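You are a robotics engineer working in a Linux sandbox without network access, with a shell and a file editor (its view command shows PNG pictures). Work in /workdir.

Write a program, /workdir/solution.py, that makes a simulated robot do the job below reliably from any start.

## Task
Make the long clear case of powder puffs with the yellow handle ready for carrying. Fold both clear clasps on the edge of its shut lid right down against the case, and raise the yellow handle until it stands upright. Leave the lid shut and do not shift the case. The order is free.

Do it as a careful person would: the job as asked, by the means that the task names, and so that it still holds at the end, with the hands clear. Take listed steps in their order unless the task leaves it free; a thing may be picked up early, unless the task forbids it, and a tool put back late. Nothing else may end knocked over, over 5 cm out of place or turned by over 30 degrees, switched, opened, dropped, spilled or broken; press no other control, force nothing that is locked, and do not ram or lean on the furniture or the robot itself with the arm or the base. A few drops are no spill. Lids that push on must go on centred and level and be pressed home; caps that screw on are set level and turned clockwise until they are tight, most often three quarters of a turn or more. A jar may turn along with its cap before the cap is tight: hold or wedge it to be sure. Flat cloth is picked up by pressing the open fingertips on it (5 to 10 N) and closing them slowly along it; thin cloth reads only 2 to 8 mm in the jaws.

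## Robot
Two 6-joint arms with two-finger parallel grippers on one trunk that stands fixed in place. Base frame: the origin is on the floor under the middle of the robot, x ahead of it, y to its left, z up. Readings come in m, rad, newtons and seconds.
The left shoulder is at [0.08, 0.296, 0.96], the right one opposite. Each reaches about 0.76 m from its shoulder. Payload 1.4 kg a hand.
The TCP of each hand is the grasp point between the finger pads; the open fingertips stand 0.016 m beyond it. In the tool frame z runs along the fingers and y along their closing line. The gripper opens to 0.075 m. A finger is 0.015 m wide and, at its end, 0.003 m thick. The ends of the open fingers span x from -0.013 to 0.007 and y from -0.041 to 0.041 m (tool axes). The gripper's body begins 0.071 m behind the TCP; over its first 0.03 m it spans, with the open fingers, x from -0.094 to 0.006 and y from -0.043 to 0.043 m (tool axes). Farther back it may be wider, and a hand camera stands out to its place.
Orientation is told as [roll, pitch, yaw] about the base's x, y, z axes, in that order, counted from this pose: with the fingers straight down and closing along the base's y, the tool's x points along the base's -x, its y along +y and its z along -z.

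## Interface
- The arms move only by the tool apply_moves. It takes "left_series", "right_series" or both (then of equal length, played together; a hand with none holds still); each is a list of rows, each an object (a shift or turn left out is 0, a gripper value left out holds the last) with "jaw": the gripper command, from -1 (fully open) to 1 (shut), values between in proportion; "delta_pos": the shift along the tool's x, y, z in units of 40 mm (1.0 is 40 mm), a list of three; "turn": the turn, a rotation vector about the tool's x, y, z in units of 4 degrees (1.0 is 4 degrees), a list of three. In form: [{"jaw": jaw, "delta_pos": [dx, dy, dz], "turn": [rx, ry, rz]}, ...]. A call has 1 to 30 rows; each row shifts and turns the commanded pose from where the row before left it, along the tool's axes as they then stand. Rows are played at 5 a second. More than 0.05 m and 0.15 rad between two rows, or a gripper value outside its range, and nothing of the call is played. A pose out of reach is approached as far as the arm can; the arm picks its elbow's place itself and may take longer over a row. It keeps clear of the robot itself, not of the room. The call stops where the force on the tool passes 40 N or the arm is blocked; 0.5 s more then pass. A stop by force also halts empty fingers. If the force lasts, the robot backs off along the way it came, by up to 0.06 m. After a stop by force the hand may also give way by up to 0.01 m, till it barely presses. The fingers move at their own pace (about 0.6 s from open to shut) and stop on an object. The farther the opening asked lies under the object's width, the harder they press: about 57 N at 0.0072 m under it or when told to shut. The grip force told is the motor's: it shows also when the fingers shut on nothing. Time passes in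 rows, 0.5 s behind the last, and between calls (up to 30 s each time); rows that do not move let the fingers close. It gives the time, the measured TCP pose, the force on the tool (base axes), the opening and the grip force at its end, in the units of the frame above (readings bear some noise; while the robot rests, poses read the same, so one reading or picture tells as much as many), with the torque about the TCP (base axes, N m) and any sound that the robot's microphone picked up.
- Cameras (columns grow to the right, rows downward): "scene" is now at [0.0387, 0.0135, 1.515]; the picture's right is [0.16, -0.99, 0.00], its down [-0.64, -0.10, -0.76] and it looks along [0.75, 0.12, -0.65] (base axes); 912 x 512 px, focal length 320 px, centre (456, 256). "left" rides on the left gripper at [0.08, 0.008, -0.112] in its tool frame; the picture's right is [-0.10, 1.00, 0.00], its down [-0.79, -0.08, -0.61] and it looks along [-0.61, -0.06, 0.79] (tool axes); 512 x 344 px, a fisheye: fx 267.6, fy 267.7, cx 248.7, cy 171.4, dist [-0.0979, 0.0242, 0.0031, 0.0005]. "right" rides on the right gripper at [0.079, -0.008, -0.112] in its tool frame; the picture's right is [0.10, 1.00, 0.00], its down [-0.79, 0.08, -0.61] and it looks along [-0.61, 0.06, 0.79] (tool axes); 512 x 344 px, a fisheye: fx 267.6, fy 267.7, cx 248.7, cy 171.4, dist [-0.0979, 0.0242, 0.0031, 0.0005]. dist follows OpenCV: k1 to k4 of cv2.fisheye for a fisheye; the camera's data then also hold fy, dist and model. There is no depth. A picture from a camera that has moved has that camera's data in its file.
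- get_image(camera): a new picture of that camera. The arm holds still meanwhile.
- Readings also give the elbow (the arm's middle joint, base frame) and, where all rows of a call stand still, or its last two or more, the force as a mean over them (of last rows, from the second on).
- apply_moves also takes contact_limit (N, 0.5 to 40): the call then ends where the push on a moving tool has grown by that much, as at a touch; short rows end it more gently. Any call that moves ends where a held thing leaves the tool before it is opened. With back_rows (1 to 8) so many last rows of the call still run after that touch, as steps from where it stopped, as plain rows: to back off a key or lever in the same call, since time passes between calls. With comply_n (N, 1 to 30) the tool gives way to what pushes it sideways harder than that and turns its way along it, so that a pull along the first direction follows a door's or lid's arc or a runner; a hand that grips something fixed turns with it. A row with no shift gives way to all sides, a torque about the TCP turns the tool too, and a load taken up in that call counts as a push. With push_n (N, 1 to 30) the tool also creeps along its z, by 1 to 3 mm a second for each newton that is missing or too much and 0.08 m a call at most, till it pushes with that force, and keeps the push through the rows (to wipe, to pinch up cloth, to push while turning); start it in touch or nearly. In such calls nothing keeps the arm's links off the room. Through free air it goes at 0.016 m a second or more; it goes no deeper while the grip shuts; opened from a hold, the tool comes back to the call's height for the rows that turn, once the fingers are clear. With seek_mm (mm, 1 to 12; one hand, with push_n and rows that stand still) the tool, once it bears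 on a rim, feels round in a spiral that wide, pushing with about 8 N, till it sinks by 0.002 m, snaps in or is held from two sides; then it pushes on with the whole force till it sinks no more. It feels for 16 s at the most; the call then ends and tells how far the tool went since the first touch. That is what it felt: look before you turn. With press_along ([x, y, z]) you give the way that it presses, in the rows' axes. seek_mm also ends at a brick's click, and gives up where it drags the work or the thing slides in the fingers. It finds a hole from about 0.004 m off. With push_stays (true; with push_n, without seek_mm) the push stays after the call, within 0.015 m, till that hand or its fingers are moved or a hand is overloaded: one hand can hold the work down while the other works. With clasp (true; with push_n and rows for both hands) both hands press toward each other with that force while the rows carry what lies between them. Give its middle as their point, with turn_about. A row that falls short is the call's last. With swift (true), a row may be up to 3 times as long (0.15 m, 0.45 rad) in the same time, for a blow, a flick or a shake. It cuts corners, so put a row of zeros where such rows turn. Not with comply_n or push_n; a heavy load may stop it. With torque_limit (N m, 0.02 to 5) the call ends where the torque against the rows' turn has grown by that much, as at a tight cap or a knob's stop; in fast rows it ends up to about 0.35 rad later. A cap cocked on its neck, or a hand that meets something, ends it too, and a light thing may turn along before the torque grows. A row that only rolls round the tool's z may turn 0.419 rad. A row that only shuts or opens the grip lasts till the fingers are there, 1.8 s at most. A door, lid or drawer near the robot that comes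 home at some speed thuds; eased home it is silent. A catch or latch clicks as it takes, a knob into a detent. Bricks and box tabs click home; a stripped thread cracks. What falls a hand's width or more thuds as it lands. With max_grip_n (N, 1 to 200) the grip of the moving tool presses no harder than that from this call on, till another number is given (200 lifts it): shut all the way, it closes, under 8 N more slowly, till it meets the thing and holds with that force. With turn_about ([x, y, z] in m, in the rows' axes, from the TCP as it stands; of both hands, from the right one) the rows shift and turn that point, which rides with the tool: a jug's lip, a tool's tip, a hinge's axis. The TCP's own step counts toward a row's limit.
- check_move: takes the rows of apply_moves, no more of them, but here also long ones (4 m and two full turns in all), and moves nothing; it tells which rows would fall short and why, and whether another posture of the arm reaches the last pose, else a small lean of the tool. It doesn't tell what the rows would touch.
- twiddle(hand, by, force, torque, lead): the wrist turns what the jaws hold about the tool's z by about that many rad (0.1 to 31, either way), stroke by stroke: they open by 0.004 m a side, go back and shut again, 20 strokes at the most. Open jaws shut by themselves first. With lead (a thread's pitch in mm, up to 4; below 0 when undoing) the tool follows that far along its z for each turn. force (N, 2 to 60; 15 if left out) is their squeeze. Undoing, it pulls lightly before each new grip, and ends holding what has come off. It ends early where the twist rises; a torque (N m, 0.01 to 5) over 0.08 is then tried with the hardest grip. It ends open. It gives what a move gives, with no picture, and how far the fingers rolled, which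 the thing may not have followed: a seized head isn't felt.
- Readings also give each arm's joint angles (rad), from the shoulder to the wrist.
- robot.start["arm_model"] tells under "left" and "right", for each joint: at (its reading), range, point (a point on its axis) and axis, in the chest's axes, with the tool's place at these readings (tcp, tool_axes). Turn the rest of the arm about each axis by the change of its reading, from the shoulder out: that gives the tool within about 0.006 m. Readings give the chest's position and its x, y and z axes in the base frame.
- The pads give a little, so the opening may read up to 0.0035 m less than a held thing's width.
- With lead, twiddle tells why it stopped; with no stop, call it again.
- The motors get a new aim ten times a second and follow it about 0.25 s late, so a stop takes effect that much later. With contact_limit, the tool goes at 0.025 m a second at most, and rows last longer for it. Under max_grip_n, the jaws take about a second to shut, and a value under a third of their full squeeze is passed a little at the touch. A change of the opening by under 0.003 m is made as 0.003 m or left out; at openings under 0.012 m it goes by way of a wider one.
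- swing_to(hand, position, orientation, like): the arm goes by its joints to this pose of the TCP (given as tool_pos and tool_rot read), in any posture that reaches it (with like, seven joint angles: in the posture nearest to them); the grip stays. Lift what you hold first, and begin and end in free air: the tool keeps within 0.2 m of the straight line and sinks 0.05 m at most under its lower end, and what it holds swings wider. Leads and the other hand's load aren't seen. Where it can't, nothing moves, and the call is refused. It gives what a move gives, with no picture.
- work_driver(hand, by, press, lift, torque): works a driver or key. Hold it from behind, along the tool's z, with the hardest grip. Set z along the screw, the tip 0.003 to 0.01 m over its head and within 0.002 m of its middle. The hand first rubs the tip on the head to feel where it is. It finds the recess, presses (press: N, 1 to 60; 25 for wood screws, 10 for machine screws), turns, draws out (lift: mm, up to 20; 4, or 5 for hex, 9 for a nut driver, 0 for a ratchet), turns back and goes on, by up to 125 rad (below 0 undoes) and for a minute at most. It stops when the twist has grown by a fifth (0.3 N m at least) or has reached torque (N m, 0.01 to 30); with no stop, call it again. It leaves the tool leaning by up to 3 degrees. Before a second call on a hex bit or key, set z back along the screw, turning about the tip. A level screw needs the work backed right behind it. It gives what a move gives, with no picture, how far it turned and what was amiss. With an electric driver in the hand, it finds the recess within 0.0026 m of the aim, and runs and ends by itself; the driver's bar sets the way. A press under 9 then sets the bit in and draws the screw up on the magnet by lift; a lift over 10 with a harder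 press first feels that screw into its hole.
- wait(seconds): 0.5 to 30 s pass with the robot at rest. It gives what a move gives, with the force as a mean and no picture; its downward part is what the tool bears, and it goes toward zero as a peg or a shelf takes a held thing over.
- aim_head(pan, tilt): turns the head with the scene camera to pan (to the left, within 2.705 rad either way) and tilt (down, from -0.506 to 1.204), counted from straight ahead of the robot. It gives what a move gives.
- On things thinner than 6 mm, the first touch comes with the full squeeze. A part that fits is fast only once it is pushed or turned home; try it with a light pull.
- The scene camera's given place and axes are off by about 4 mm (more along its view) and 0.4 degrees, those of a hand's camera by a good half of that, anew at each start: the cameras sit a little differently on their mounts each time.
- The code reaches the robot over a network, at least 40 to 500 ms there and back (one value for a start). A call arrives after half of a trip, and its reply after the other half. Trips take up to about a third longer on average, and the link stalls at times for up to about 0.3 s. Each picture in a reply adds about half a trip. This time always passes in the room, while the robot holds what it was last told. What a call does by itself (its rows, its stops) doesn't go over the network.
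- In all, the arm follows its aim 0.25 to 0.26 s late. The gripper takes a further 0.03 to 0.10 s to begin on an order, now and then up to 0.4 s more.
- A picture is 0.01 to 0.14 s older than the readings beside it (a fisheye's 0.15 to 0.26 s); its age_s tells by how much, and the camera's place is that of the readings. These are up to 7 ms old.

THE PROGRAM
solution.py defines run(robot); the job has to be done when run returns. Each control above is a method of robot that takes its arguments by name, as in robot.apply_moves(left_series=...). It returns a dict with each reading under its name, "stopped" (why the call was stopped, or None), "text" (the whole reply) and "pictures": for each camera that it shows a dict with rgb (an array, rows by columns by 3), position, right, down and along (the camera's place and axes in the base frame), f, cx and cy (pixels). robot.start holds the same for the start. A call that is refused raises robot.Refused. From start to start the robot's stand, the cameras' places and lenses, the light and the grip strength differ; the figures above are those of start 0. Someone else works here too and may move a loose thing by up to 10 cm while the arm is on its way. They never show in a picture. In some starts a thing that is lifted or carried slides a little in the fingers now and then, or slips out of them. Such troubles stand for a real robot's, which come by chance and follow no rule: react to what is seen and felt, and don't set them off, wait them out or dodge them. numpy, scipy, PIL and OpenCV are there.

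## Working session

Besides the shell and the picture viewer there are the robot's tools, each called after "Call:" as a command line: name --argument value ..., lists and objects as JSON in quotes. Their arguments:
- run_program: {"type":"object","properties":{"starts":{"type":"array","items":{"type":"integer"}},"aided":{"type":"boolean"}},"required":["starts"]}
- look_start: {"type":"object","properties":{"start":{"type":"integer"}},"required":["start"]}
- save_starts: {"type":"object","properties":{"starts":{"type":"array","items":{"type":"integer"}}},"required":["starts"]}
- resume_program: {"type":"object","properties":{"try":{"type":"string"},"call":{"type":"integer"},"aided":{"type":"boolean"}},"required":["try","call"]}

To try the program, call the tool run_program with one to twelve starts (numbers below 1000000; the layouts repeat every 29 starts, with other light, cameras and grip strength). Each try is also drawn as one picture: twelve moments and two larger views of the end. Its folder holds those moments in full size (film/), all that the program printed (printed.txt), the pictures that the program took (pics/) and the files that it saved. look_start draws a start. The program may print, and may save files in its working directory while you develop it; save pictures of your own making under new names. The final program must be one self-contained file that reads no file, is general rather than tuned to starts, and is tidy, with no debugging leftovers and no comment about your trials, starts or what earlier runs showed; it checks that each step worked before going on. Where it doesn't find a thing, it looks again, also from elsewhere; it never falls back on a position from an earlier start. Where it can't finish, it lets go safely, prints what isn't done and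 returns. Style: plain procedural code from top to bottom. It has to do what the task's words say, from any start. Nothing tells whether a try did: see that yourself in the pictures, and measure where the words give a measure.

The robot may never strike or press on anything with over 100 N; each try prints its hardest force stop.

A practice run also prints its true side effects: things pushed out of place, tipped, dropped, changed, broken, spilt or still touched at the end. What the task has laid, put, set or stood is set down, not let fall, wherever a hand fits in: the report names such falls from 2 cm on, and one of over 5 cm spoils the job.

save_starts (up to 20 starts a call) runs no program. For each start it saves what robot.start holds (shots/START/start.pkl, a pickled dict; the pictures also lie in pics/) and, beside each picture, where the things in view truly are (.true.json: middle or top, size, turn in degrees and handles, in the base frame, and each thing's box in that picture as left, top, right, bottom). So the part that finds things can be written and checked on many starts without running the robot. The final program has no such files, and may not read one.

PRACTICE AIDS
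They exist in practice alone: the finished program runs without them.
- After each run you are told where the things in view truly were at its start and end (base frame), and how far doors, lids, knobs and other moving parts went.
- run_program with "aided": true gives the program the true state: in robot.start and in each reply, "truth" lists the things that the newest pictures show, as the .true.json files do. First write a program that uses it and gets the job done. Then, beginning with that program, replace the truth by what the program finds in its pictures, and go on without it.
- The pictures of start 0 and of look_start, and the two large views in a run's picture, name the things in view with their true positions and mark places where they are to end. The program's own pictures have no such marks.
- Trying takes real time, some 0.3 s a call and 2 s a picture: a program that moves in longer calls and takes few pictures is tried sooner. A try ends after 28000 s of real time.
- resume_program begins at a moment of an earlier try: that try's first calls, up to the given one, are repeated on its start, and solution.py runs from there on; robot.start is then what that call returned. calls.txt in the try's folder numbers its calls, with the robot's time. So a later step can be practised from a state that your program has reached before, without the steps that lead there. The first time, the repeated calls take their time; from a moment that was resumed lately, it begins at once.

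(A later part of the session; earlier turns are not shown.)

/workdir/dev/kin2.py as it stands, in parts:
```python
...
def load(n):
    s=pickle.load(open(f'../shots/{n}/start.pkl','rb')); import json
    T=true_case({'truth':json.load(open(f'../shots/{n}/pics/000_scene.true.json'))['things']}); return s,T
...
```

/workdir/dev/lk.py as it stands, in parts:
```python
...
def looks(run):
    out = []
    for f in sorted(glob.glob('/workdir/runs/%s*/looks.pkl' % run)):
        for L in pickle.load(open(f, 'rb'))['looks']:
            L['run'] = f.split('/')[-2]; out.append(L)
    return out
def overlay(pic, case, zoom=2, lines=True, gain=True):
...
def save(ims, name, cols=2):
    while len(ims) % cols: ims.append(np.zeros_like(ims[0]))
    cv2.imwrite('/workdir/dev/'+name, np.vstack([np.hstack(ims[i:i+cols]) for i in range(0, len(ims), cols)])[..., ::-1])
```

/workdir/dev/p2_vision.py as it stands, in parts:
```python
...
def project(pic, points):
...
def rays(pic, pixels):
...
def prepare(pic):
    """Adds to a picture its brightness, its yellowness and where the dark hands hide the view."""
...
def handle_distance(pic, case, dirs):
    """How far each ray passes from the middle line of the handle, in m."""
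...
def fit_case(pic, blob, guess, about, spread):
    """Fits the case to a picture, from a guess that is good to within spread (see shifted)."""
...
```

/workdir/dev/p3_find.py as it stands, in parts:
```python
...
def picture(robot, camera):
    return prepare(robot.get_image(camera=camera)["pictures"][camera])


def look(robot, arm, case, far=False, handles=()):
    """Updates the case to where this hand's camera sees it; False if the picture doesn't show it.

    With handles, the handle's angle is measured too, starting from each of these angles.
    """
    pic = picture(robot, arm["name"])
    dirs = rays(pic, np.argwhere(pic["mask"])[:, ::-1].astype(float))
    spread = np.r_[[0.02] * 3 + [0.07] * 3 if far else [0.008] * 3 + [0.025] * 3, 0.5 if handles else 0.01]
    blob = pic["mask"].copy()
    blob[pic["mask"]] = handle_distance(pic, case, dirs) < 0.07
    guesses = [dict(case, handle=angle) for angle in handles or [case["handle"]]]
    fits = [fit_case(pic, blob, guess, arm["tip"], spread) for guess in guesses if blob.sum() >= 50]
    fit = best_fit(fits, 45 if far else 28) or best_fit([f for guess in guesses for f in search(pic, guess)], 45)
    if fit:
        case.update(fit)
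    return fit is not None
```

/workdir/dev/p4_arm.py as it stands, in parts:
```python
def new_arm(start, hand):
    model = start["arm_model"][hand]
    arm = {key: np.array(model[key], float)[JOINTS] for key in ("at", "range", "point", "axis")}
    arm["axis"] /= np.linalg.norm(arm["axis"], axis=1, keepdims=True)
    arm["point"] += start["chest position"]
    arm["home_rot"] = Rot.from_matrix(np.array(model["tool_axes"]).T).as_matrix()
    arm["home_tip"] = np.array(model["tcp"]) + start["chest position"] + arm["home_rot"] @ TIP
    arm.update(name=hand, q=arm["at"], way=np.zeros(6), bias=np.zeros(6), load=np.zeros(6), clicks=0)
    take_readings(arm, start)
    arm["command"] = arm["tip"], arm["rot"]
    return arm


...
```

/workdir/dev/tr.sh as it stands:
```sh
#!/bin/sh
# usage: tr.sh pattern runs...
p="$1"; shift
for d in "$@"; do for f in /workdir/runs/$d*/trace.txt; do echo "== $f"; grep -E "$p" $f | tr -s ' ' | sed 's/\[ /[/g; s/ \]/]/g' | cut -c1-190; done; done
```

```bash
cd /workdir/dev && ./tr.sh "." 021_start5 | head -24 | cut -c1-260; grep -m3 -o "right hand out of reach.*" ../runs/021_start5/trace.txt; grep -n -m2 -B1 -A2 "out of reach" ../runs/021_start5/calls.txt | cut -c1-400; ./tr.sh "." 021_start22 | sed -n '5,60p' | cut -d' ' -f2-
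```

```text
== /workdir/runs/021_start5/trace.txt
find (array([379.4, -390.4, 823.7]), 87)
 1 t 6 l move<park tip [-770.1 -94. 152.8] off [-3.4 -0.2 -0.3] F [2. -4. -1.] gap 75.0 G0 | case [0. 0. 0.] 0.0 H -0 C [74.8 74.8] L -0
 2 t 8 r move<survey tip [0.5 -99.4 82.4] off [0.5 0.6 2.4] F [1. 2. 2.] gap 75.0 G0 | case [0. 0. 0.] 0.0 H -0 C [74.8 74.8] L -0
 3 LOOK survey<shut_cl tip [-4.3 -100.5 80.] ok sup 87 mis 0.42 H -1 err [-0.2 -3.2 0.1] [0.4 0.2 -3.1] | case [0. 0. 0.] 0.0 H -0 C [74.8 74.8] L -0
 4 t 12 r move<settle tip [-82.4 -44.2 44.4] off [0.1 -1.1 -3.6] F [1. 1. 3.] gap 68.0 G0 | case [0. 0. 0.] 0.0 H -0 C [74.8 74.8] L -0
 5 t 14 r move<settle tip [-83.4 -42. 51.1] off [-0.9 1.2 3.1] F [2. 2. -1.] gap 68.0 G0 | case [0. 0. 0.] 0.0 H -0 C [74.8 74.8] L -0
 6 t 14 r move<settle tip [-83.7 -44.8 44.8] off [-1.2 -1.6 -3.2] F [-2. -1. -0.] gap 68.0 G0 | case [0. 0. 0.] 0.0 H -0 C [74.8 74.8] L -0
 7 LOOK shut_cl tip [-83.5 -45.3 45.2] ok sup 70 mis 0.43 H -1 err [2.8 0.9 1.] [1.3 0.3 -2.4] | case [0. 0. 0.] 0.0 H -0 C [74.8 74.8] L -0
 8 t 16 r move<settle tip [-81.9 -41.3 23.2] off [0.6 -2.1 -0.9] F [0. 0. 2.] gap 68.0 G0 | case [0. 0. 0.] 0.0 H -0 C [74.8 74.8] L -0
 9 LOOK shut_cl tip [-82. -41.5 24.] ok sup 62 mis 0.40 H -1 err [2.8 1.2 1.9] [1.3 0.4 -2.6] | case [0. 0. 0.] 0.0 H -0 C [74.8 74.8] L -0
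 10 t 19 r move<<genexp tip [-81.4 -31.9 -10.7] off [1.1 0.8 0.3] F [1. 1. 1.] gap 68.0 G0 | case [0. 0. 0.] 0.0 H -0 C [11.2 74.8] L -0
 11 t 22 r move<<genexp tip [-81.5 -30.6 -23.6] off [1. 5.5 4.4] F [0. -1. 4.] gap 68.0 G0 | case [0. 3. 0.] -1.1 H -0 C [11.2 74.8] L -0
 12 t 24 r press<squeeze tip [-82.5 -38.6 -31.7] off [0. -2.4 -3.7] F [-1. -1. 20.] gap 68.8 G5 | case [0. 3. 0.] -1.1 H -0 C [11.2 74.8] L -0 right hand out of reach, approached as far as t
 13 t 27 r press<squeeze tip [-82.5 -38.6 -31.7] off [0. -2.4 -3.7] F [-1. -1. 20.] gap 68.8 G4 | case [0. 3. 0.] -1.1 H -0 C [11.2 74.8] L -0
 14 t 28 r grip<squeeze tip [-82.5 -38.6 -31.7] off [0. -2.4 -3.7] F [0. -1. 19.] gap 68.8 G5 | case [0. 3. 0.] -1.1 H -0 C [11.2 74.8] L -0
 15 t 29 r move<shut_cl tip [-81.8 -38.4 -30.7] off [0.7 10.8 -68.7] F [-1. 3. 13.] gap 69.0 G5 | case [0. 3. 0.] -1.1 H -0 C [11.2 74.8] L -0 right hand out of reach, approached as far as t
 16 t 32 r move<survey tip [-52. -136.2 -10.1] off [-52. -36.2 -90.1] F [-0. 2. -1.] gap 75.0 G0 | case [-9. -66. 0.] 25.5 H -0 C [11.2 74.7] L -0 right hand out of reach, approached as far 
 17 LOOK survey<shut_cl tip [-66.4 -44.2 -10.1] ok sup 58 mis 0.51 H -1 err [1.4 1.8 -0.3] [1.5 -0.9 -2.8] | case [-9. -66. 0.] 25.5 H -0 C [11.2 74.7] L -0
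 18 t 33 r move<survey tip [-66.5 -44.4 -10.1] off [-66.5 55.6 -90.1] F [1. 2. -0.] gap 75.0 G1 | case [-9. -66. 0.] 25.5 H -0 C [11.2 74.7] L -0 right hand out of reach, approached as far a
 19 LOOK survey<shut_cl tip [-66.5 -44.4 -10.] ok sup 59 mis 0.40 H -1 err [1.4 1.7 -0.3] [1.5 -0.8 -2.8] | case [-9. -66. 0.] 25.5 H -0 C [11.2 74.7] L -0
 20 t 34 r move<survey tip [-66.5 -44.5 -10.] off [-66.5 55.5 -90.] F [2. 1. -1.] gap 75.0 G1 | case [-9. -66. 0.] 25.5 H -0 C [11.2 74.7] L -0 right hand out of reach, approached as far as 
 21 LOOK survey<shut_cl tip [-66.5 -44.5 -10.] ok sup 58 mis 0.40 H -1 err [1.3 1.8 -0.2] [1.5 -0.8 -2.8] | case [-9. -66. 0.] 25.5 H -0 C [11.2 74.7] L -0
 22 t 35 r move<survey tip [-66.5 -44.5 -10.] off [-66.5 55.5 -90.] F [1. 2. -1.] gap 75.0 G0 | case [-9. -66. 0.] 25.5 H -0 C [11.2 74.7] L -0 right hand out of reach, approached as far as 
right hand out of reach, approached as far as the arm can: row 10 (row 10: the arm would meet the robot's body; short by 0.013 m and 0.052 rad)
right hand out of reach, approached as far as the arm can: row 1 (row 1: the arm would meet the robot's body; short by 0.009 m and 0.017 rad)
right hand out of reach, approached as far as the arm can: row 9 (row 9: the arm would meet the robot's body; short by 0.01 m and 0.105 rad)
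3 LOOK survey<shut_cl tip [8.2 -98. 67.4] ok sup 84 mis 0.42 H -1 err [5.4 4.1 -8.4] [-1.4 -2.2 0.8] | case [0. 0. 0.] 0.0 H -0 C [74.8 74.8] L -0
4 t 11 r move<settle tip [-81.8 -44.4 44.7] off [0.7 -1.2 -3.3] F [0. 0. 1.] gap 68.0 G0 | case [0. 0. 0.] 0.0 H -0 C [74.8 74.8] L -0
5 t 12 r move<settle tip [-83. -43. 47.] off [-0.5 0.1 -1.] F [-0. 4. -1.] gap 68.0 G0 | case [0. 0. 0.] 0.0 H -0 C [74.8 74.8] L -0
6 LOOK shut_cl tip [-80. -46.5 42.3] ok sup 80 mis 0.43 H -1 err [8.3 -1.2 -18.] [-1.1 -2.7 1.4] | case [0. 0. 0.] 0.0 H -0 C [74.8 74.8] L -0
7 t 13 r move<settle tip [-81.6 -39.1 23.7] off [0.9 0. -0.3] F [0. -4. 1.] gap 68.0 G0 | case [0. 0. 0.] 0.0 H -0 C [74.8 74.8] L -0
8 LOOK shut_cl tip [-80.5 -38.9 25.5] ok sup 71 mis 0.44 H -1 err [10.1 -1.3 -16.5] [-1.1 -2.3 1.4] | case [0. 0. 0.] 0.0 H -0 C [74.8 74.8] L -0
9 t 16 r move<<genexp tip [-81.9 -34.9 -11.4] off [0.6 -2.3 -0.4] F [0. -4. 2.] gap 68.0 G0 | case [0. 0. 0.] 0.0 H -0 C [38.2 74.8] L -0
10 t 20 r move<<genexp tip [-82.3 -36.7 -28.4] off [0.2 -0.6 -0.4] F [0. -2. 1.] gap 68.0 G0 | case [0. 0. 0.] 0.0 H -0 C [20.6 74.8] L -0
11 t 23 r press<squeeze tip [-80.7 -47.2 -43.1] off [1.8 -11. -15.1] F [-2. -2. 21.] gap 68.6 G5 | case [0. 0. 0.] 0.0 H -0 C [20.6 74.8] L -0
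12 t 29 r grip<squeeze tip [-81.6 -44.5 -40.8] off [0.9 -8.3 -12.8] F [-0. -1. 21.] gap 63.0 G16 | case [0. 0. 0.] 0.0 H -0 C [20.3 74.8] L -0
13 t 30 r grip<squeeze tip [-81.2 -44.2 -40.9] off [1.3 -8. -12.9] F [-1. -1. 21.] gap 62.7 G28 | case [0. 0. 0.] 0.0 H -0 C [19.4 74.7] L -0
14 t 31 r grip<squeeze tip [-80.8 -44.5 -41.3] off [1.7 -8.4 -13.3] F [-1. -2. 21.] gap 62.7 G36 | case [0. 0. 0.] 0.0 H -0 C [19.3 74.7] L -0
15 t 33 r squeeze<shut_cl tip [-80.6 -43.3 -40.2] off [1.9 -7.1 -12.2] F [-1. -0. 21.] gap 59.4 G32 | case [0. 0. 0.] 0.0 H -0 C [7.8 74.7] L -0
16 t 34 r grip<squeeze tip [-81.1 -43.6 -40.4] off [1.4 -7.4 -12.4] F [-0. 1. 20.] gap 60.1 G15 | case [0. 0. 0.] 0.0 H -0 C [9.5 74.7] L -0
17 t 37 r press<squeeze tip [-81.5 -36.8 -32.] off [1. -0.7 -4.1] F [1. 1. 5.] gap 59.4 G13 | case [0. 0. 0.] 0.0 H -0 C [10. 74.7] L -0
18 t 39 r grip<squeeze tip [-81.1 -37.2 -32.3] off [1.4 -1. -4.4] F [0. 2. 4.] gap 62.0 G2 | case [0. 0. 0.] 0.0 H -0 C [11.2 74.7] L -0
19 t 41 r press<squeeze tip [-81.9 -35.8 -29.4] off [0.6 0.4 -1.4] F [-1. 1. -1.] gap 61.7 G0 | case [0. 0. 0.] 0.0 H -0 C [11.2 74.7] L -0
20 t 43 r grip<squeeze tip [-81.6 -35.4 -29.2] off [0.9 0.8 -1.2] F [-0. 2. 1.] gap 67.7 G0 | case [0. 0. 0.] 0.0 H -0 C [11.2 74.7] L -0
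21 t 45 r move<shut_cl tip [-82.3 -48.2 40.] off [0.2 1. 1.9] F [0. -0. -2.] gap 67.7 G0 | case [0. 0. 0.] 0.0 H -0 C [11.2 74.7] L -0
22 t 49 r move<survey tip [-1.6 -100.9 82.] off [-1.6 -0.9 2.] F [0. 3. 1.] gap 74.6 G0 | case [0. 0. 0.] 0.0 H -0 C [11.2 74.7] L -0
23 LOOK survey<shut_cl tip [-4.7 -99.8 83.5] ok sup 83 mis 0.41 H -1 err [6.3 2.6 -10.5] [-0.8 -2.1 1.2] | case [0. 0. 0.] 0.0 H -0 C [11.2 74.7] L -0
24 t 53 r move<settle tip [-83.5 -44.4 47.3] off [-1. -1.2 -0.7] F [1. -2. 0.] gap 67.7 G0 | case [0. 0. 0.] 0.0 H -0 C [11.2 74.7] L -0
25 LOOK shut_cl tip [-80.2 -45.9 44.] ok sup 78 mis 0.44 H -0 err [9.8 -1. -17.5] [-0.8 -2.7 1.1] | case [0. 0. 0.] 0.0 H -0 C [11.2 74.7] L -0
26 t 54 r move<settle tip [-83.5 -38.7 26.1] off [-1. 0.4 2.1] F [-0. 1. 2.] gap 67.7 G0 | case [0. 0. 0.] 0.0 H -0 C [11.2 74.7] L -0
27 LOOK shut_cl tip [-84. -38.2 26.9] ok sup 65 mis 0.40 H -0 err [10.1 -0.8 -17.] [-0.8 -2.7 1.2] | case [0. 0. 0.] 0.0 H -0 C [11.2 74.7] L -0
28 t 58 r move<<genexp tip [-81.8 -33.5 -10.7] off [0.7 -0.8 0.3] F [-0. -5. 1.] gap 67.7 G0 | case [0. 0. 0.] 0.0 H -0 C [11.2 74.7] L -0
29 t 61 r move<<genexp tip [-82.7 -36.4 -26.8] off [-0.2 -0.2 1.2] F [1. -2. 2.] gap 67.7 G0 | case [0. 0. 0.] 0.0 H -0 C [11.2 74.7] L -0
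30 t 65 r press<squeeze tip [-80.9 -49.1 -47.4] off [1.6 -13. -19.5] F [-1. 0. 24.] gap 68.6 G5 | case [0. 0. 0.] 0.0 H -0 C [11.2 74.7] L -0
31 t 71 r grip<squeeze tip [-80.5 -45.7 -46.1] off [2. -9.5 -18.1] F [-2. 0. 23.] gap 60.7 G16 | case [0. 0. 0.] 0.0 H -0 C [10.1 74.6] L -0
32 t 72 r grip<squeeze tip [-80.9 -45.6 -46.] off [1.6 -9.5 -18.] F [-1. -0. 22.] gap 60.4 G29 | case [0. 0. 0.] 0.0 H -0 C [9.9 74.6] L -0
33 t 73 r grip<squeeze tip [-81. -45.7 -46.] off [1.5 -9.5 -18.] F [-2. -2. 21.] gap 60.4 G35 | case [0. 0. 0.] 0.0 H -0 C [9.6 74.6] L -0
34 t 74 r grip<squeeze tip [-80.7 -45.2 -46.] off [1.8 -9. -18.] F [-2. -3. 23.] gap 59.7 G55 | case [0. 0. 0.] 0.0 H -0 C [7.7 74.6] L -0
35 t 76 r squeeze<shut_cl tip [-81.2 -46.4 -46.] off [1.3 -10.2 -18.] F [-1. 1. 23.] gap 57.1 G41 | case [0. 0. 0.] 0.0 H -0 C [7.3 74.6] L -0
36 t 77 r grip<squeeze tip [-81.5 -46.7 -46.] off [1. -10.5 -18.] F [-1. 0. 23.] gap 57.8 G16 | case [0. 0. 0.] 0.0 H -0 C [9.6 74.6] L -0
37 t 80 r press<squeeze tip [-81. -37.4 -31.7] off [1.5 -1.3 -3.7] F [1. -5. 6.] gap 57.4 G15 | case [0. 0. 0.] 0.0 H -0 C [10.1 74.6] L -0
38 t 82 r grip<squeeze tip [-81.3 -37.6 -31.9] off [1.2 -1.5 -3.9] F [0. 1. 3.] gap 60.1 G1 | case [0. 0. 0.] 0.0 H -0 C [11.2 74.6] L -0
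39 t 84 r press<squeeze tip [-82.7 -36.3 -28.7] off [-0.2 -0.1 -0.7] F [-0. 1. 1.] gap 59.7 G0 | case [0. 0. 0.] 0.0 H -0 C [11.2 74.6] L -0
40 t 86 r grip<squeeze tip [-83.1 -34.6 -27.8] off [-0.6 1.5 0.2] F [-1. 0. 0.] gap 67.7 G0 | case [0. 0. 0.] 0.0 H -0 C [11.2 74.6] L -0
41 t 88 r move<shut_cl tip [-81.9 -47.9 39.3] off [0.6 1.3 1.3] F [0. 0. -2.] gap 67.7 G0 | case [0. 0. 0.] 0.0 H -0 C [11.2 74.6] L -0
42 t 92 r move<survey tip [-0.4 -99.8 80.3] off [-0.4 0.2 0.3] F [0. 3. -0.] gap 74.6 G0 | case [0. 0. 0.] 0.0 H -0 C [11.2 74.6] L -0
43 LOOK survey<shut_cl tip [-3.5 -98.1 82.1] ok sup 82 mis 0.41 H -1 err [5.9 3.3 -10.4] [-1. -2.2 1.] | case [0. 0. 0.] 0.0 H -0 C [11.2 74.6] L -0
44 t 96 r move<settle tip [-82.2 -42.6 48.8] off [0.3 0.5 0.8] F [0. -0. 3.] gap 67.7 G0 | case [0. 0. 0.] 0.0 H -0 C [11.2 74.6] L -0
45 LOOK shut_cl tip [-78.4 -44.9 45.6] ok sup 76 mis 0.44 H -1 err [9.9 -0.9 -17.6] [-0.8 -2.8 1.] | case [0. 0. 0.] 0.0 H -0 C [11.2 74.6] L -0
46 t 97 r move<settle tip [-83.1 -41.2 21.7] off [-0.6 -2. -2.3] F [0. -1. 1.] gap 67.7 G0 | case [0. 0. 0.] 0.0 H -0 C [11.2 74.6] L -0
47 t 98 r move<settle tip [-82.1 -39.5 23.5] off [0.4 -0.3 -0.5] F [0. -5. -1.] gap 67.7 G0 | case [0. 0. 0.] 0.0 H -0 C [11.2 74.6] L -0
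48 LOOK shut_cl tip [-82.8 -39.3 24.6] ok sup 66 mis 0.45 H -0 err [10.1 -1.1 -16.8] [-0.9 -2.5 1.1] | case [0. 0. 0.] 0.0 H -0 C [11.2 74.6] L -0
49 t102 r move<<genexp tip [-82.4 -32. -10.7] off [0.1 0.7 0.3] F [0. -5. 2.] gap 67.7 G0 | case [0. 0. 0.] 0.0 H -0 C [11.2 74.6] L -0
50 t104 r move<<genexp tip [-80.8 -35.1 -28.1] off [1.7 1. -0.1] F [1. -4. 2.] gap 67.7 G0 | case [0. 0. 0.] 0.0 H -0 C [11.2 74.6] L -0
51 t110 r press<squeeze tip [-82.6 -33.4 -32.5] off [-0.1 2.8 -4.5] F [0. -7. 5.] gap 67.7 G2 | case [0. 2.8 0.] -0.8 H -0 C [11.2 74.5] L -0 stopped in row 21 (right hand): the arm was blo
52 t113 r press<squeeze tip [-82.4 -33.8 -32.2] off [0.1 2.4 -4.2] F [0. -5. 1.] gap 67.7 G1 | case [0. 2.8 0.] -0.8 H -0 C [11.2 74.5] L -0
53 t114 r grip<squeeze tip [-82.4 -33.8 -32.2] off [0.1 2.4 -4.2] F [-0. -4. 1.] gap 67.7 G1 | case [0. 2.8 0.] -0.8 H -0 C [11.2 74.5] L -0
54 t116 r move<shut_cl tip [-79.9 -56.8 24.7] off [2.6 -7.7 -13.3] F [-0. -0. -3.] gap 67.7 G0 | case [0. 1.4 0.] -0.4 H -0 C [11.2 74.5] L -0
55 t120 r move<survey tip [0.7 -104.4 73.9] off [0.7 -4.4 -6.1] F [0. 1. -1.] gap 74.6 G0 | case [0. 1.4 0.] -0.4 H -0 C [11.2 74.5] L -0
56 LOOK survey<shut_cl tip [-2.6 -104.2 75.6] ok sup 85 mis 0.41 H -1 err [5.3 2.9 -10.4] [-0.8 -2.2 1.1] | case [0. 1.4 0.] -0.4 H -0 C [11.2 74.5] L -0
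57 t125 r move<settle tip [71.8 -50.8 37.6] off [2.3 -7.7 -10.4] F [-1. -1. -0.] gap 67.7 G0 | case [0. 1.4 0.] -0.4 H -0 C [11.2 74.5] L -0
58 t126 r move<settle tip [70. -50.7 39.7] off [0.5 -7.6 -8.3] F [3. 6. -0.] gap 67.7 G0 | case [0. 1.4 0.] -0.4 H -0 C [11.2 74.5] L -0
```

View /workdir/runs/021_start5/film.png

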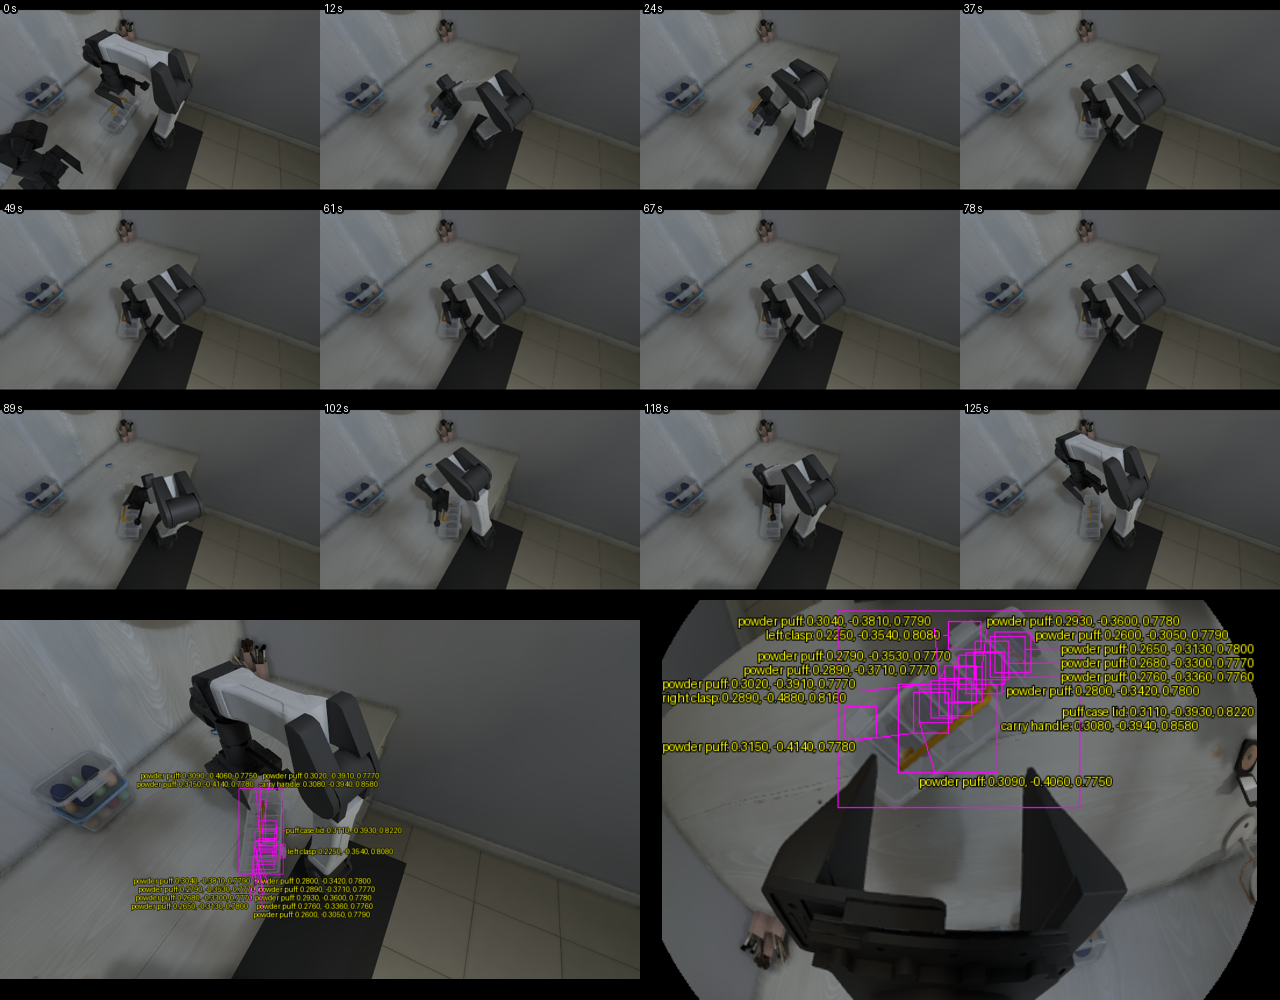

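```bash
cd /workdir/dev && ./tr.sh "genexp|squeeze|stopp|reach" 021_start8 | cut -d' ' -f2- | sed 's/ H -0 C//; s/ L -0//; s/ r / /' | awk 'NR>1' | grep -v "G[0-2] " | head -50; ./tr.sh "genexp|squeeze|stopp|reach" 021_start6 021_start7 | cut -d' ' -f2- | sed 's/ H -0 C//; s/ L -0//; s/ r / /' | grep -v "G[0-2] .*[^k]$" | head -50
```

```text
11 t 23 press<squeeze tip [-87.7 -45.2 -38.3] off [-5.2 -9. -10.4] F [0. 3. 22.] gap 69.1 G6 | case [0. 0. 0.] -0.4 [11.2 74.8]
12 t 29 grip<squeeze tip [-87.6 -43.7 -37.7] off [-5.1 -7.6 -9.8] F [1. 4. 21.] gap 65.7 G16 | case [0. 0. 0.] -0.4 [10.3 74.8]
13 t 30 grip<squeeze tip [-87.2 -43.3 -37.8] off [-4.7 -7.2 -9.8] F [-0. 3. 21.] gap 65.4 G33 | case [0. 0. 0.] -0.4 [9.2 74.8]
14 t 31 grip<squeeze tip [-87.7 -43.4 -37.8] off [-5.2 -7.2 -9.8] F [1. 2. 20.] gap 65.4 G34 | case [0. 0. 0.] -0.4 [9.1 74.8]
15 t 33 squeeze<shut_cl tip [-87.2 -43.2 -37.3] off [-4.7 -7. -9.3] F [-0. -0. 21.] gap 61.7 G41 | case [0. 0. 0.] -0.4 [-0. 74.8] heard: click
16 t 34 grip<squeeze tip [-87.4 -43.7 -37.2] off [-4.9 -7.6 -9.2] F [-0. -1. 21.] gap 62.0 G13 | case [0. 0. 0.] -0.4 [-0. 74.8]
17 t 37 press<squeeze tip [-83.8 -36.4 -26.3] off [-1.3 -0.2 1.7] F [-0. -4. 6.] gap 61.7 G13 | case [0. 0. 0.] -0.4 [-0. 74.8] L 0
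29 t 60 press<squeeze tip [68. -41. -38.2] off [-1.5 -4.8 -10.2] F [1. 1. 23.] gap 69.1 G6 | case [0.7 0.7 0.] 0.0 [-0. 11.2]
30 t 65 grip<squeeze tip [67.9 -40.2 -38.] off [-1.6 -4. -10.1] F [1. 2. 22.] gap 67.0 G16 | case [0.7 0.7 0.] 0.0 [-0. 10.2]
31 t 66 grip<squeeze tip [67.8 -40. -38.1] off [-1.7 -3.8 -10.1] F [2. 1. 22.] gap 66.7 G34 | case [0.7 0.7 0.] 0.0 [-0. 8.3]
32 t 67 grip<squeeze tip [67.8 -40. -38.1] off [-1.7 -3.8 -10.1] F [1. 2. 22.] gap 66.7 G34 | case [0.7 0.7 0.] 0.0 [-0. 8.3]
33 t 70 squeeze<shut_cl tip [66.1 -42.7 -37.9] off [-3.4 -6.6 -9.9] F [1. 1. 22.] gap 62.6 G41 | case [0.7 0.7 0.] 0.0 [-0. 7.3]
34 t 71 grip<squeeze tip [65.7 -43. -37.9] off [-3.8 -6.9 -9.9] F [2. 1. 23.] gap 63.2 G16 | case [0.7 0.7 0.] 0.0 [-0. 9.9]
35 t 74 press<squeeze tip [70.3 -37.1 -26.5] off [0.8 -0.9 1.4] F [1. -2. 7.] gap 62.9 G15 | case [0.7 0.7 0.] 0.4 [-0. 10.1]
49 t102 press<squeeze tip [64.8 -43.6 -45.4] off [-4.7 -7.4 -17.4] F [2. 4. 23.] gap 69.1 G7 | case [0.7 2.1 0.] 0.4 [-0. 11.2]
50 t108 grip<squeeze tip [65.1 -42.8 -45.1] off [-4.4 -6.6 -17.1] F [2. 4. 25.] gap 67.0 G16 | case [0. 1.4 0.] 0.4 [-0. 10.4]
/workdir/runs/021_start6/trace.txt
12 t 25 press<squeeze tip [-81.5 -41.7 -35.] off [1. -5.5 -7.] F [-0. 0. 24.] gap 68.8 G5 | case [-0.7 0.7 0.] -0.4 [11.1 74.8]
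13 t 31 grip<squeeze tip [-80.8 -40.4 -36.6] off [1.7 -4.2 -8.6] F [-2. -4. 23.] gap 65.0 G20 | case [-0.7 0.7 0.] -0.4 [10.6 74.8]
14 t 32 grip<squeeze tip [-81. -40.3 -35.3] off [1.5 -4.1 -7.3] F [-0. -4. 22.] gap 64.8 G29 | case [-0.7 0.7 0.] -0.4 [10.3 74.8]
15 t 33 grip<squeeze tip [-81.3 -38.7 -34.2] off [1.2 -2.5 -6.2] F [-1. -2. 22.] gap 64.2 G37 | case [-0.7 2.1 0.] -0.4 [7.9 74.8]
16 t 35 squeeze<shut_cl tip [-80.8 -37.6 -34.3] off [1.7 -1.5 -6.3] F [-0. 1. 21.] gap 61.8 G37 | case [-1.4 1.4 0.] -0.4 [-0. 74.8] heard: click
17 t 36 grip<squeeze tip [-81.8 -37.6 -34.4] off [0.7 -1.4 -6.5] F [0. -2. 22.] gap 62.0 G12 | case [-0.7 2.1 0.] -0.4 [-0. 74.8]
18 t 39 press<squeeze tip [-81.9 -31.4 -24.3] off [0.6 4.7 3.7] F [0. -5. 5.] gap 62.0 G11 | case [-0.7 2.1 0.] -0.4 [-0. 74.8] L 0
29 t 62 press<squeeze tip [69.5 -40.9 -34.] off [-0.1 -4.7 -6.] F [-1. -0. 23.] gap 69.4 G6 | case [-0.7 2.1 0.] 0.0 [-0. 11.2]
30 t 67 grip<squeeze tip [69.5 -39.9 -34.5] off [-0.1 -3.7 -6.6] F [-1. -3. 23.] gap 66.4 G18 | case [-0.7 2.1 0.] 0.0 [-0. 10.7]
31 t 68 grip<squeeze tip [69.6 -39.6 -34.3] off [-0. -3.4 -6.3] F [-1. -4. 23.] gap 66.0 G28 | case [-0.7 2.1 0.] 0.0 [-0. 9.8]
32 t 70 grip<squeeze tip [69.4 -38.4 -34.3] off [-0.2 -2.3 -6.3] F [-1. -6. 22.] gap 65.6 G38 | case [-0.7 2.1 0.] 0.0 [-0. 8.1]
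33 t 72 squeeze<shut_cl tip [70. -36.8 -33.7] off [0.4 -0.6 -5.8] F [0. 1. 22.] gap 63.6 G34 | case [-0.7 2.1 0.] 0.0 [-0. -0.] heard: click
34 t 73 grip<squeeze tip [70.4 -37. -33.8] off [0.8 -0.8 -5.8] F [-2. 1. 22.] gap 64.0 G12 | case [-0.7 2.1 0.] 0.0 [-0. -0.]
35 t 76 press<squeeze tip [72.1 -31. -23.3] off [2.5 5.2 4.7] F [-2. -4. 5.] gap 64.0 G11 | case [-0.7 2.1 0.] 0.0 [-0. -0.] L 0
36 t 77 grip<squeeze tip [71.3 -31.3 -23.6] off [1.7 4.9 4.4] F [0. -0. 6.] gap 66.6 G3 | case [-0.7 2.1 0.] 0.0 [-0. -0.]
/workdir/runs/021_start7/trace.txt
10 t 24 press<squeeze tip [-83. -43.7 -37.3] off [-0.5 -7.5 -9.3] F [-1. -4. 23.] gap 68.8 G5 | case [0. 1.4 0.] -0.4 [11.2 74.8]
11 t 30 grip<squeeze tip [-83.6 -40.6 -35.9] off [-1.1 -4.4 -8.] F [-0. -2. 23.] gap 61.9 G16 | case [0. 1.4 0.] -0.4 [10.8 74.8]
12 t 31 grip<squeeze tip [-83.8 -40.4 -36.1] off [-1.3 -4.2 -8.1] F [0. -5. 21.] gap 61.9 G31 | case [0. 1.4 0.] -0.4 [10.6 74.8]
13 t 32 grip<squeeze tip [-83.6 -39.9 -36.1] off [-1.1 -3.8 -8.1] F [-0. -3. 21.] gap 61.6 G41 | case [0. 1.4 0.] -0.4 [9.4 74.8]
14 t 35 squeeze<shut_cl tip [-83.7 -37. -33.2] off [-1.2 -0.9 -5.2] F [-1. 0. 20.] gap 59.7 G40 | case [0. 1.4 0.] -0.4 [0.2 74.8] heard: click
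15 t 36 grip<squeeze tip [-84.1 -37.1 -32.6] off [-1.6 -1. -4.6] F [-1. -0. 21.] gap 59.7 G13 | case [0. 1.4 0.] -0.4 [0.1 74.8]
16 t 39 press<squeeze tip [-82. -29.6 -23.3] off [0.5 6.6 4.7] F [0. -0. 6.] gap 59.7 G12 | case [-0.7 2.1 0.] -0.4 [0.1 74.8]
27 t 61 press<squeeze tip [69.3 -41.8 -33.1] off [-0.2 -5.6 -5.1] F [-0. -2. 24.] gap 69.2 G5 | case [0. 2.8 0.] 0.0 [-0. 17.3]
28 t 67 grip<squeeze tip [68.8 -39.1 -33.] off [-0.7 -2.9 -5.] F [-1. -5. 22.] gap 62.7 G16 | case [0. 2.8 0.] 0.0 [-0. 16.3]
29 t 69 grip<squeeze tip [69.5 -38.8 -31.7] off [-0. -2.6 -3.8] F [-1. -4. 22.] gap 62.7 G31 | case [0. 2.8 0.] 0.0 [-0. 15.8]
30 t 70 grip<squeeze tip [69.3 -36.4 -31.1] off [-0.2 -0.2 -3.1] F [-1. -4. 22.] gap 61.6 G36 | case [0. 4.2 1.] 0.0 [-0. 10.2]
31 t 73 squeeze<shut_cl tip [69.6 -35.7 -31.6] off [0.2 0.4 -3.7] F [-1. -0. 21.] gap 60.4 G40 | case [0. 2.8 0.] 0.4 [-0. 5.3]
32 t 74 grip<squeeze tip [70. -35.9 -31.7] off [0.5 0.3 -3.7] F [-1. -0. 22.] gap 60.8 G13 | case [0. 2.8 0.] 0.4 [-0. 5.1]
33 t 77 press<squeeze tip [71.3 -29.7 -23.3] off [1.8 6.5 4.7] F [0. 1. 7.] gap 60.8 G13 | case [0. 2.8 0.] 0.4 [-0. 5.1]
34 t 78 grip<squeeze tip [71.8 -29.3 -23.8] off [2.3 6.9 4.1] F [0. 2. 7.] gap 63.5 G2 | case [0.7 3.5 0.] 0.4 [-0. -0.] heard: click
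```

```bash
cd /workdir/dev && grep -rh -A3 -m1 "check_move" ../runs/*/calls.txt | cut -c1-300 | head -5; cat > ft.py <<'E'
import sys; sys.path.insert(0,'/workdir/dev')
from lk import *
def tips(pic, arm_tip, rot, gap):
    out=[]
    for s in (-1,1):
        P=arm_tip+rot@np.array([0,s*(gap/2+0.0015),0]); c=project(pic,P)
        x0,y0=np.rint(c).astype(int)-14
        sub=pic['grey'][y0:y0+40,x0:x0+29]
        big=cv2.resize(sub,None,fx=4,fy=4,interpolation=cv2.INTER_CUBIC)
        lo=np.percentile(sub,3); hi=np.median(sub[:12])
        m=(big<lo+0.45*(hi-lo)).astype(np.uint8)
        n,lab=cv2.connectedComponents(m); k=np.bincount(lab[-1][lab[-1]>0]).argmax()
        ys,xs=np.nonzero(lab==k); top=ys.min(); sel=ys<top+12
        out.append((np.array([xs[sel].mean(),top])+0.5)/4-0.5+[x0,y0])
    return np.array(out)
if __name__=='__main__':
  ims=[]
  for hand in ('left','right'):
    R=[]
    for n in range(29):
        st=pickle.load(open('/workdir/shots/%d/start.pkl'%n,'rb')); arm=new_arm(st,hand); pic=prepare(st['pictures'][hand])
        t=tips(pic,arm['tip'],arm['rot'],arm['gap']); d=rays(pic,t)@arm['rot']
        w=arm['gap']+0.003
        # tips at eye + a d0, eye + b d1, differing by w along y
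        ab=np.linalg.lstsq(np.array([-d[0],d[1]]).T,np.array([0,w,0]),rcond=None)[0]
        mid=(ab[0]*d[0]+ab[1]*d[1])/2; eye=(pic['position']-arm['tip'])@arm['rot']
        R.append(np.r_[(eye+mid)*1000,eye*1000])
        if n<12:
            im=overlay(st['pictures'][hand],None,zoom=4,lines=False)
            for p in t: cv2.circle(im,tuple(int(x) for x in (p+.5)*4),2,(255,0,0),-1)
            ims.append(np.hstack([im[int(p[1]*4)-40:int(p[1]*4)+80,int(p[0]*4)-50:int(p[0]*4)+50] for p in t]))
    R=np.array(R); print(hand,R.mean(0),R.std(0)); print(R[[1,2,3,5,6,7,8,22],:3].tolist().__repr__()[:0],*[str(r) for r in R[[1,2,3,5,6,7,8,22],:3]])
  save(ims,'o1.png',6)
E
python3 ft.py
```

```text
1 0.1 s check_move
2 1.5 s apply_moves
3 1.7 s get_image
4 3.2 s apply_moves
left [   1.4   -0.6   -1.8   74.5    7.7 -128.9] [2.3 1.5 2.4 0.3 0.4 0.3]
 [ 1.1  0.1 -3. ] [ 1.7 -0.9 -4.1] [ 3.5 -1.  -1.5] [ 1.7  2.2 -4.6] [-2.3 -2.4  1.4] [ 2.2 -1.1 -5.4] [ 1.2  0.5 -5.6] [ 6.2 -0.9 -6.6]
right [   2.1   -0.3   -2.2   74.5   -7.6 -128.2] [2.3 1.7 2.7 0.8 0.7 0.2]
 [ 0.9  0.2 -0.6] [ 3.2  1.3 -4.6] [ 6.4  0.3 -3.5] [0.2 0.3 0.2] [-1.6 -1.4  1.7] [ 1.9 -4.6 -2.8] [ 2.8 -0.2 -1.4] [ 5.1  3.1 -7.7]
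```

View /workdir/dev/o1.png

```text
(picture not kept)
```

```bash
cd /workdir/dev && python3 - <<'E'
s=open('p3_find.py').read()
if 'def camera_error' not in s:
    s=s.replace('''def look(robot, arm, case''','''def camera_error(pic, arm):
    """How far off their true place the hand's own open fingertips show in its picture, in tool axes."""
    width, corner, pixels = arm["gap"] + 0.003, np.array([0.002, 0, -0.002]), []
    for side in (-1, 1):
        x, y = np.rint(project(pic, arm["tip"] + arm["rot"] @ (corner + side * width / 2 * Y))).astype(int) - 18
        patch = cv2.resize(pic["grey"][y:y + 48, x:x + 37], None, fx=4, fy=4, interpolation=cv2.INTER_CUBIC)
        dark = patch < 0.55 * np.percentile(patch, 3) + 0.45 * np.median(patch[:60])
        labels = cv2.connectedComponents(dark.astype(np.uint8))[1]
        rows, columns = np.nonzero(labels == labels[-1, patch[-1].argmin()])
        pixels.append((np.array([columns[rows < rows.min() + 12].mean(), rows.min()]) + 0.5) / 4 - 0.5 + [x, y])
    dirs = rays(pic, np.array(pixels)) @ arm["rot"]
    depths = np.linalg.lstsq(dirs.T * [-1, 1], width * Y, rcond=None)[0]
    return (pic["position"] - arm["tip"]) @ arm["rot"] + depths @ dirs / 2 - corner


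def look(robot, arm, case''')
    open('p3_find.py','w').write(s)
E
python3 - <<'E'
import sys; sys.path.insert(0,'/workdir/dev')
from lk import *
import itertools
for (run,hand),g in itertools.groupby(looks('021')+looks('020'),key=lambda l:(l['run'],l['hand'])):
    R=np.array([np.r_[camera_error(prepare(l['pic']),l)*1000,l['gap']*1000] for l in list(g)[:14] if l['gap']>0.055])
    m=np.median(R[:,:3],0); print(run,hand,len(R),m,np.linalg.norm(R[:,:3]-m,axis=1))
E
```

```text
021_start22 right 14 [ 3.1  2.3 -5.5] [1.5 0.1 0.2 1.5 0.7 0.5 1.3 0.4 0.4 1.5 0.8 0.9 1.3 0.4]
021_start22 left 4 [ 3.1 -0.2 -3.6] [0.2 0.2 0.3 0.3]
021_start5 right 14 [-2.3 -0.3  2.8] [1.6 0.8 5.1 0.  0.1 0.  0.1 0.1 0.1 0.1 0.3 0.2 0.2 0.3]
021_start6 right 5 [-3.  -1.8  3.7] [1.3 0.2 7.5 0.6 0.6]
021_start6 left 10 [-4.9 -2.4  3.6] [0.4 0.2 0.4 0.4 0.4 0.2 0.3 0.1 0.4 0.3]
021_start7 right 5 [-0.8 -4.5 -0.2] [1.4 0.7 4.7 0.6 0.9]
021_start7 left 4 [-0.3 -1.8 -3.1] [0.6 0.4 0.6 0.2]
021_start8 right 14 [ 0.5 -0.5  0.6] [1.  0.7 4.3 0.6 1.  0.8 0.6 0.8 0.8 1.2 0.6 0.9 0.7 0.5]
021_start8 left 4 [-1.3  0.7 -3.6] [0.2 0.5 0.2 0.2]
020_start1 right 6 [-2.1  0.3  1.7] [ 1.7  0.1 10.6  0.5  0.2  0.3]
020_start2 right 6 [ 0.7  2.3 -2.2] [ 2.1  0.3 16.5  0.2  0.5  0.8]
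020_start3 right 6 [ 4.7 -0.5 -0.8] [1.1 0.3 0.5 0.5 0.4 0.2]
```

```bash
cd /workdir/dev && python3 - <<'E'
s=open('p3_find.py').read()
s=s.replace('''    pic = picture(robot, arm["name"])
    dirs =''','''    pic = picture(robot, arm["name"])
    if arm["gap"] > 0.055:
        arm["camera_errors"].append(camera_error(pic, arm))
    pic["position"] = pic["position"] - arm["rot"] @ np.median(arm["camera_errors"], axis=0)
    dirs =''')
open('p3_find.py','w').write(s)
s=open('p4_arm.py').read()
s=s.replace('''    arm["command"] = arm["tip"], arm["rot"]
    return arm''','''    arm["command"] = arm["tip"], arm["rot"]
    arm["camera_errors"] = [camera_error(prepare(start["pictures"][hand]), arm)]
    return arm''')
open('p4_arm.py','w').write(s)
E
python3 - <<'E'
import sys; sys.path.insert(0,'/workdir/dev')
from lk import *
L=[l for l in looks('021_start6') if l['hand']=='left']
ims=[]
for l in (L[0],L[1],L[-4],L[-1]):
    pic=prepare(l['pic']); case=l['before']
    blob = pic["mask"].copy()
    blob[blob] = handle_distance(pic, case, rays(pic, np.argwhere(blob)[:, ::-1].astype(float))) < 0.07
    f=fit_case(pic,blob,case,l['tip'],np.array([.02]*3+[.07]*3+[.01])) if not l['ok'] else l['after']; print(l['n'],f['support'],f['misfit'])
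    ims.append(overlay(l['pic'],f,zoom=1.9))
save(ims,'o1.png')
E
```

```text
42 35.869113934828704 0.5138063520252207
46 44.94461473743823 0.4491914661330717
84 31.275388289967147 0.4769089132851595
97 28.092295649218674 0.36762454627027336
```

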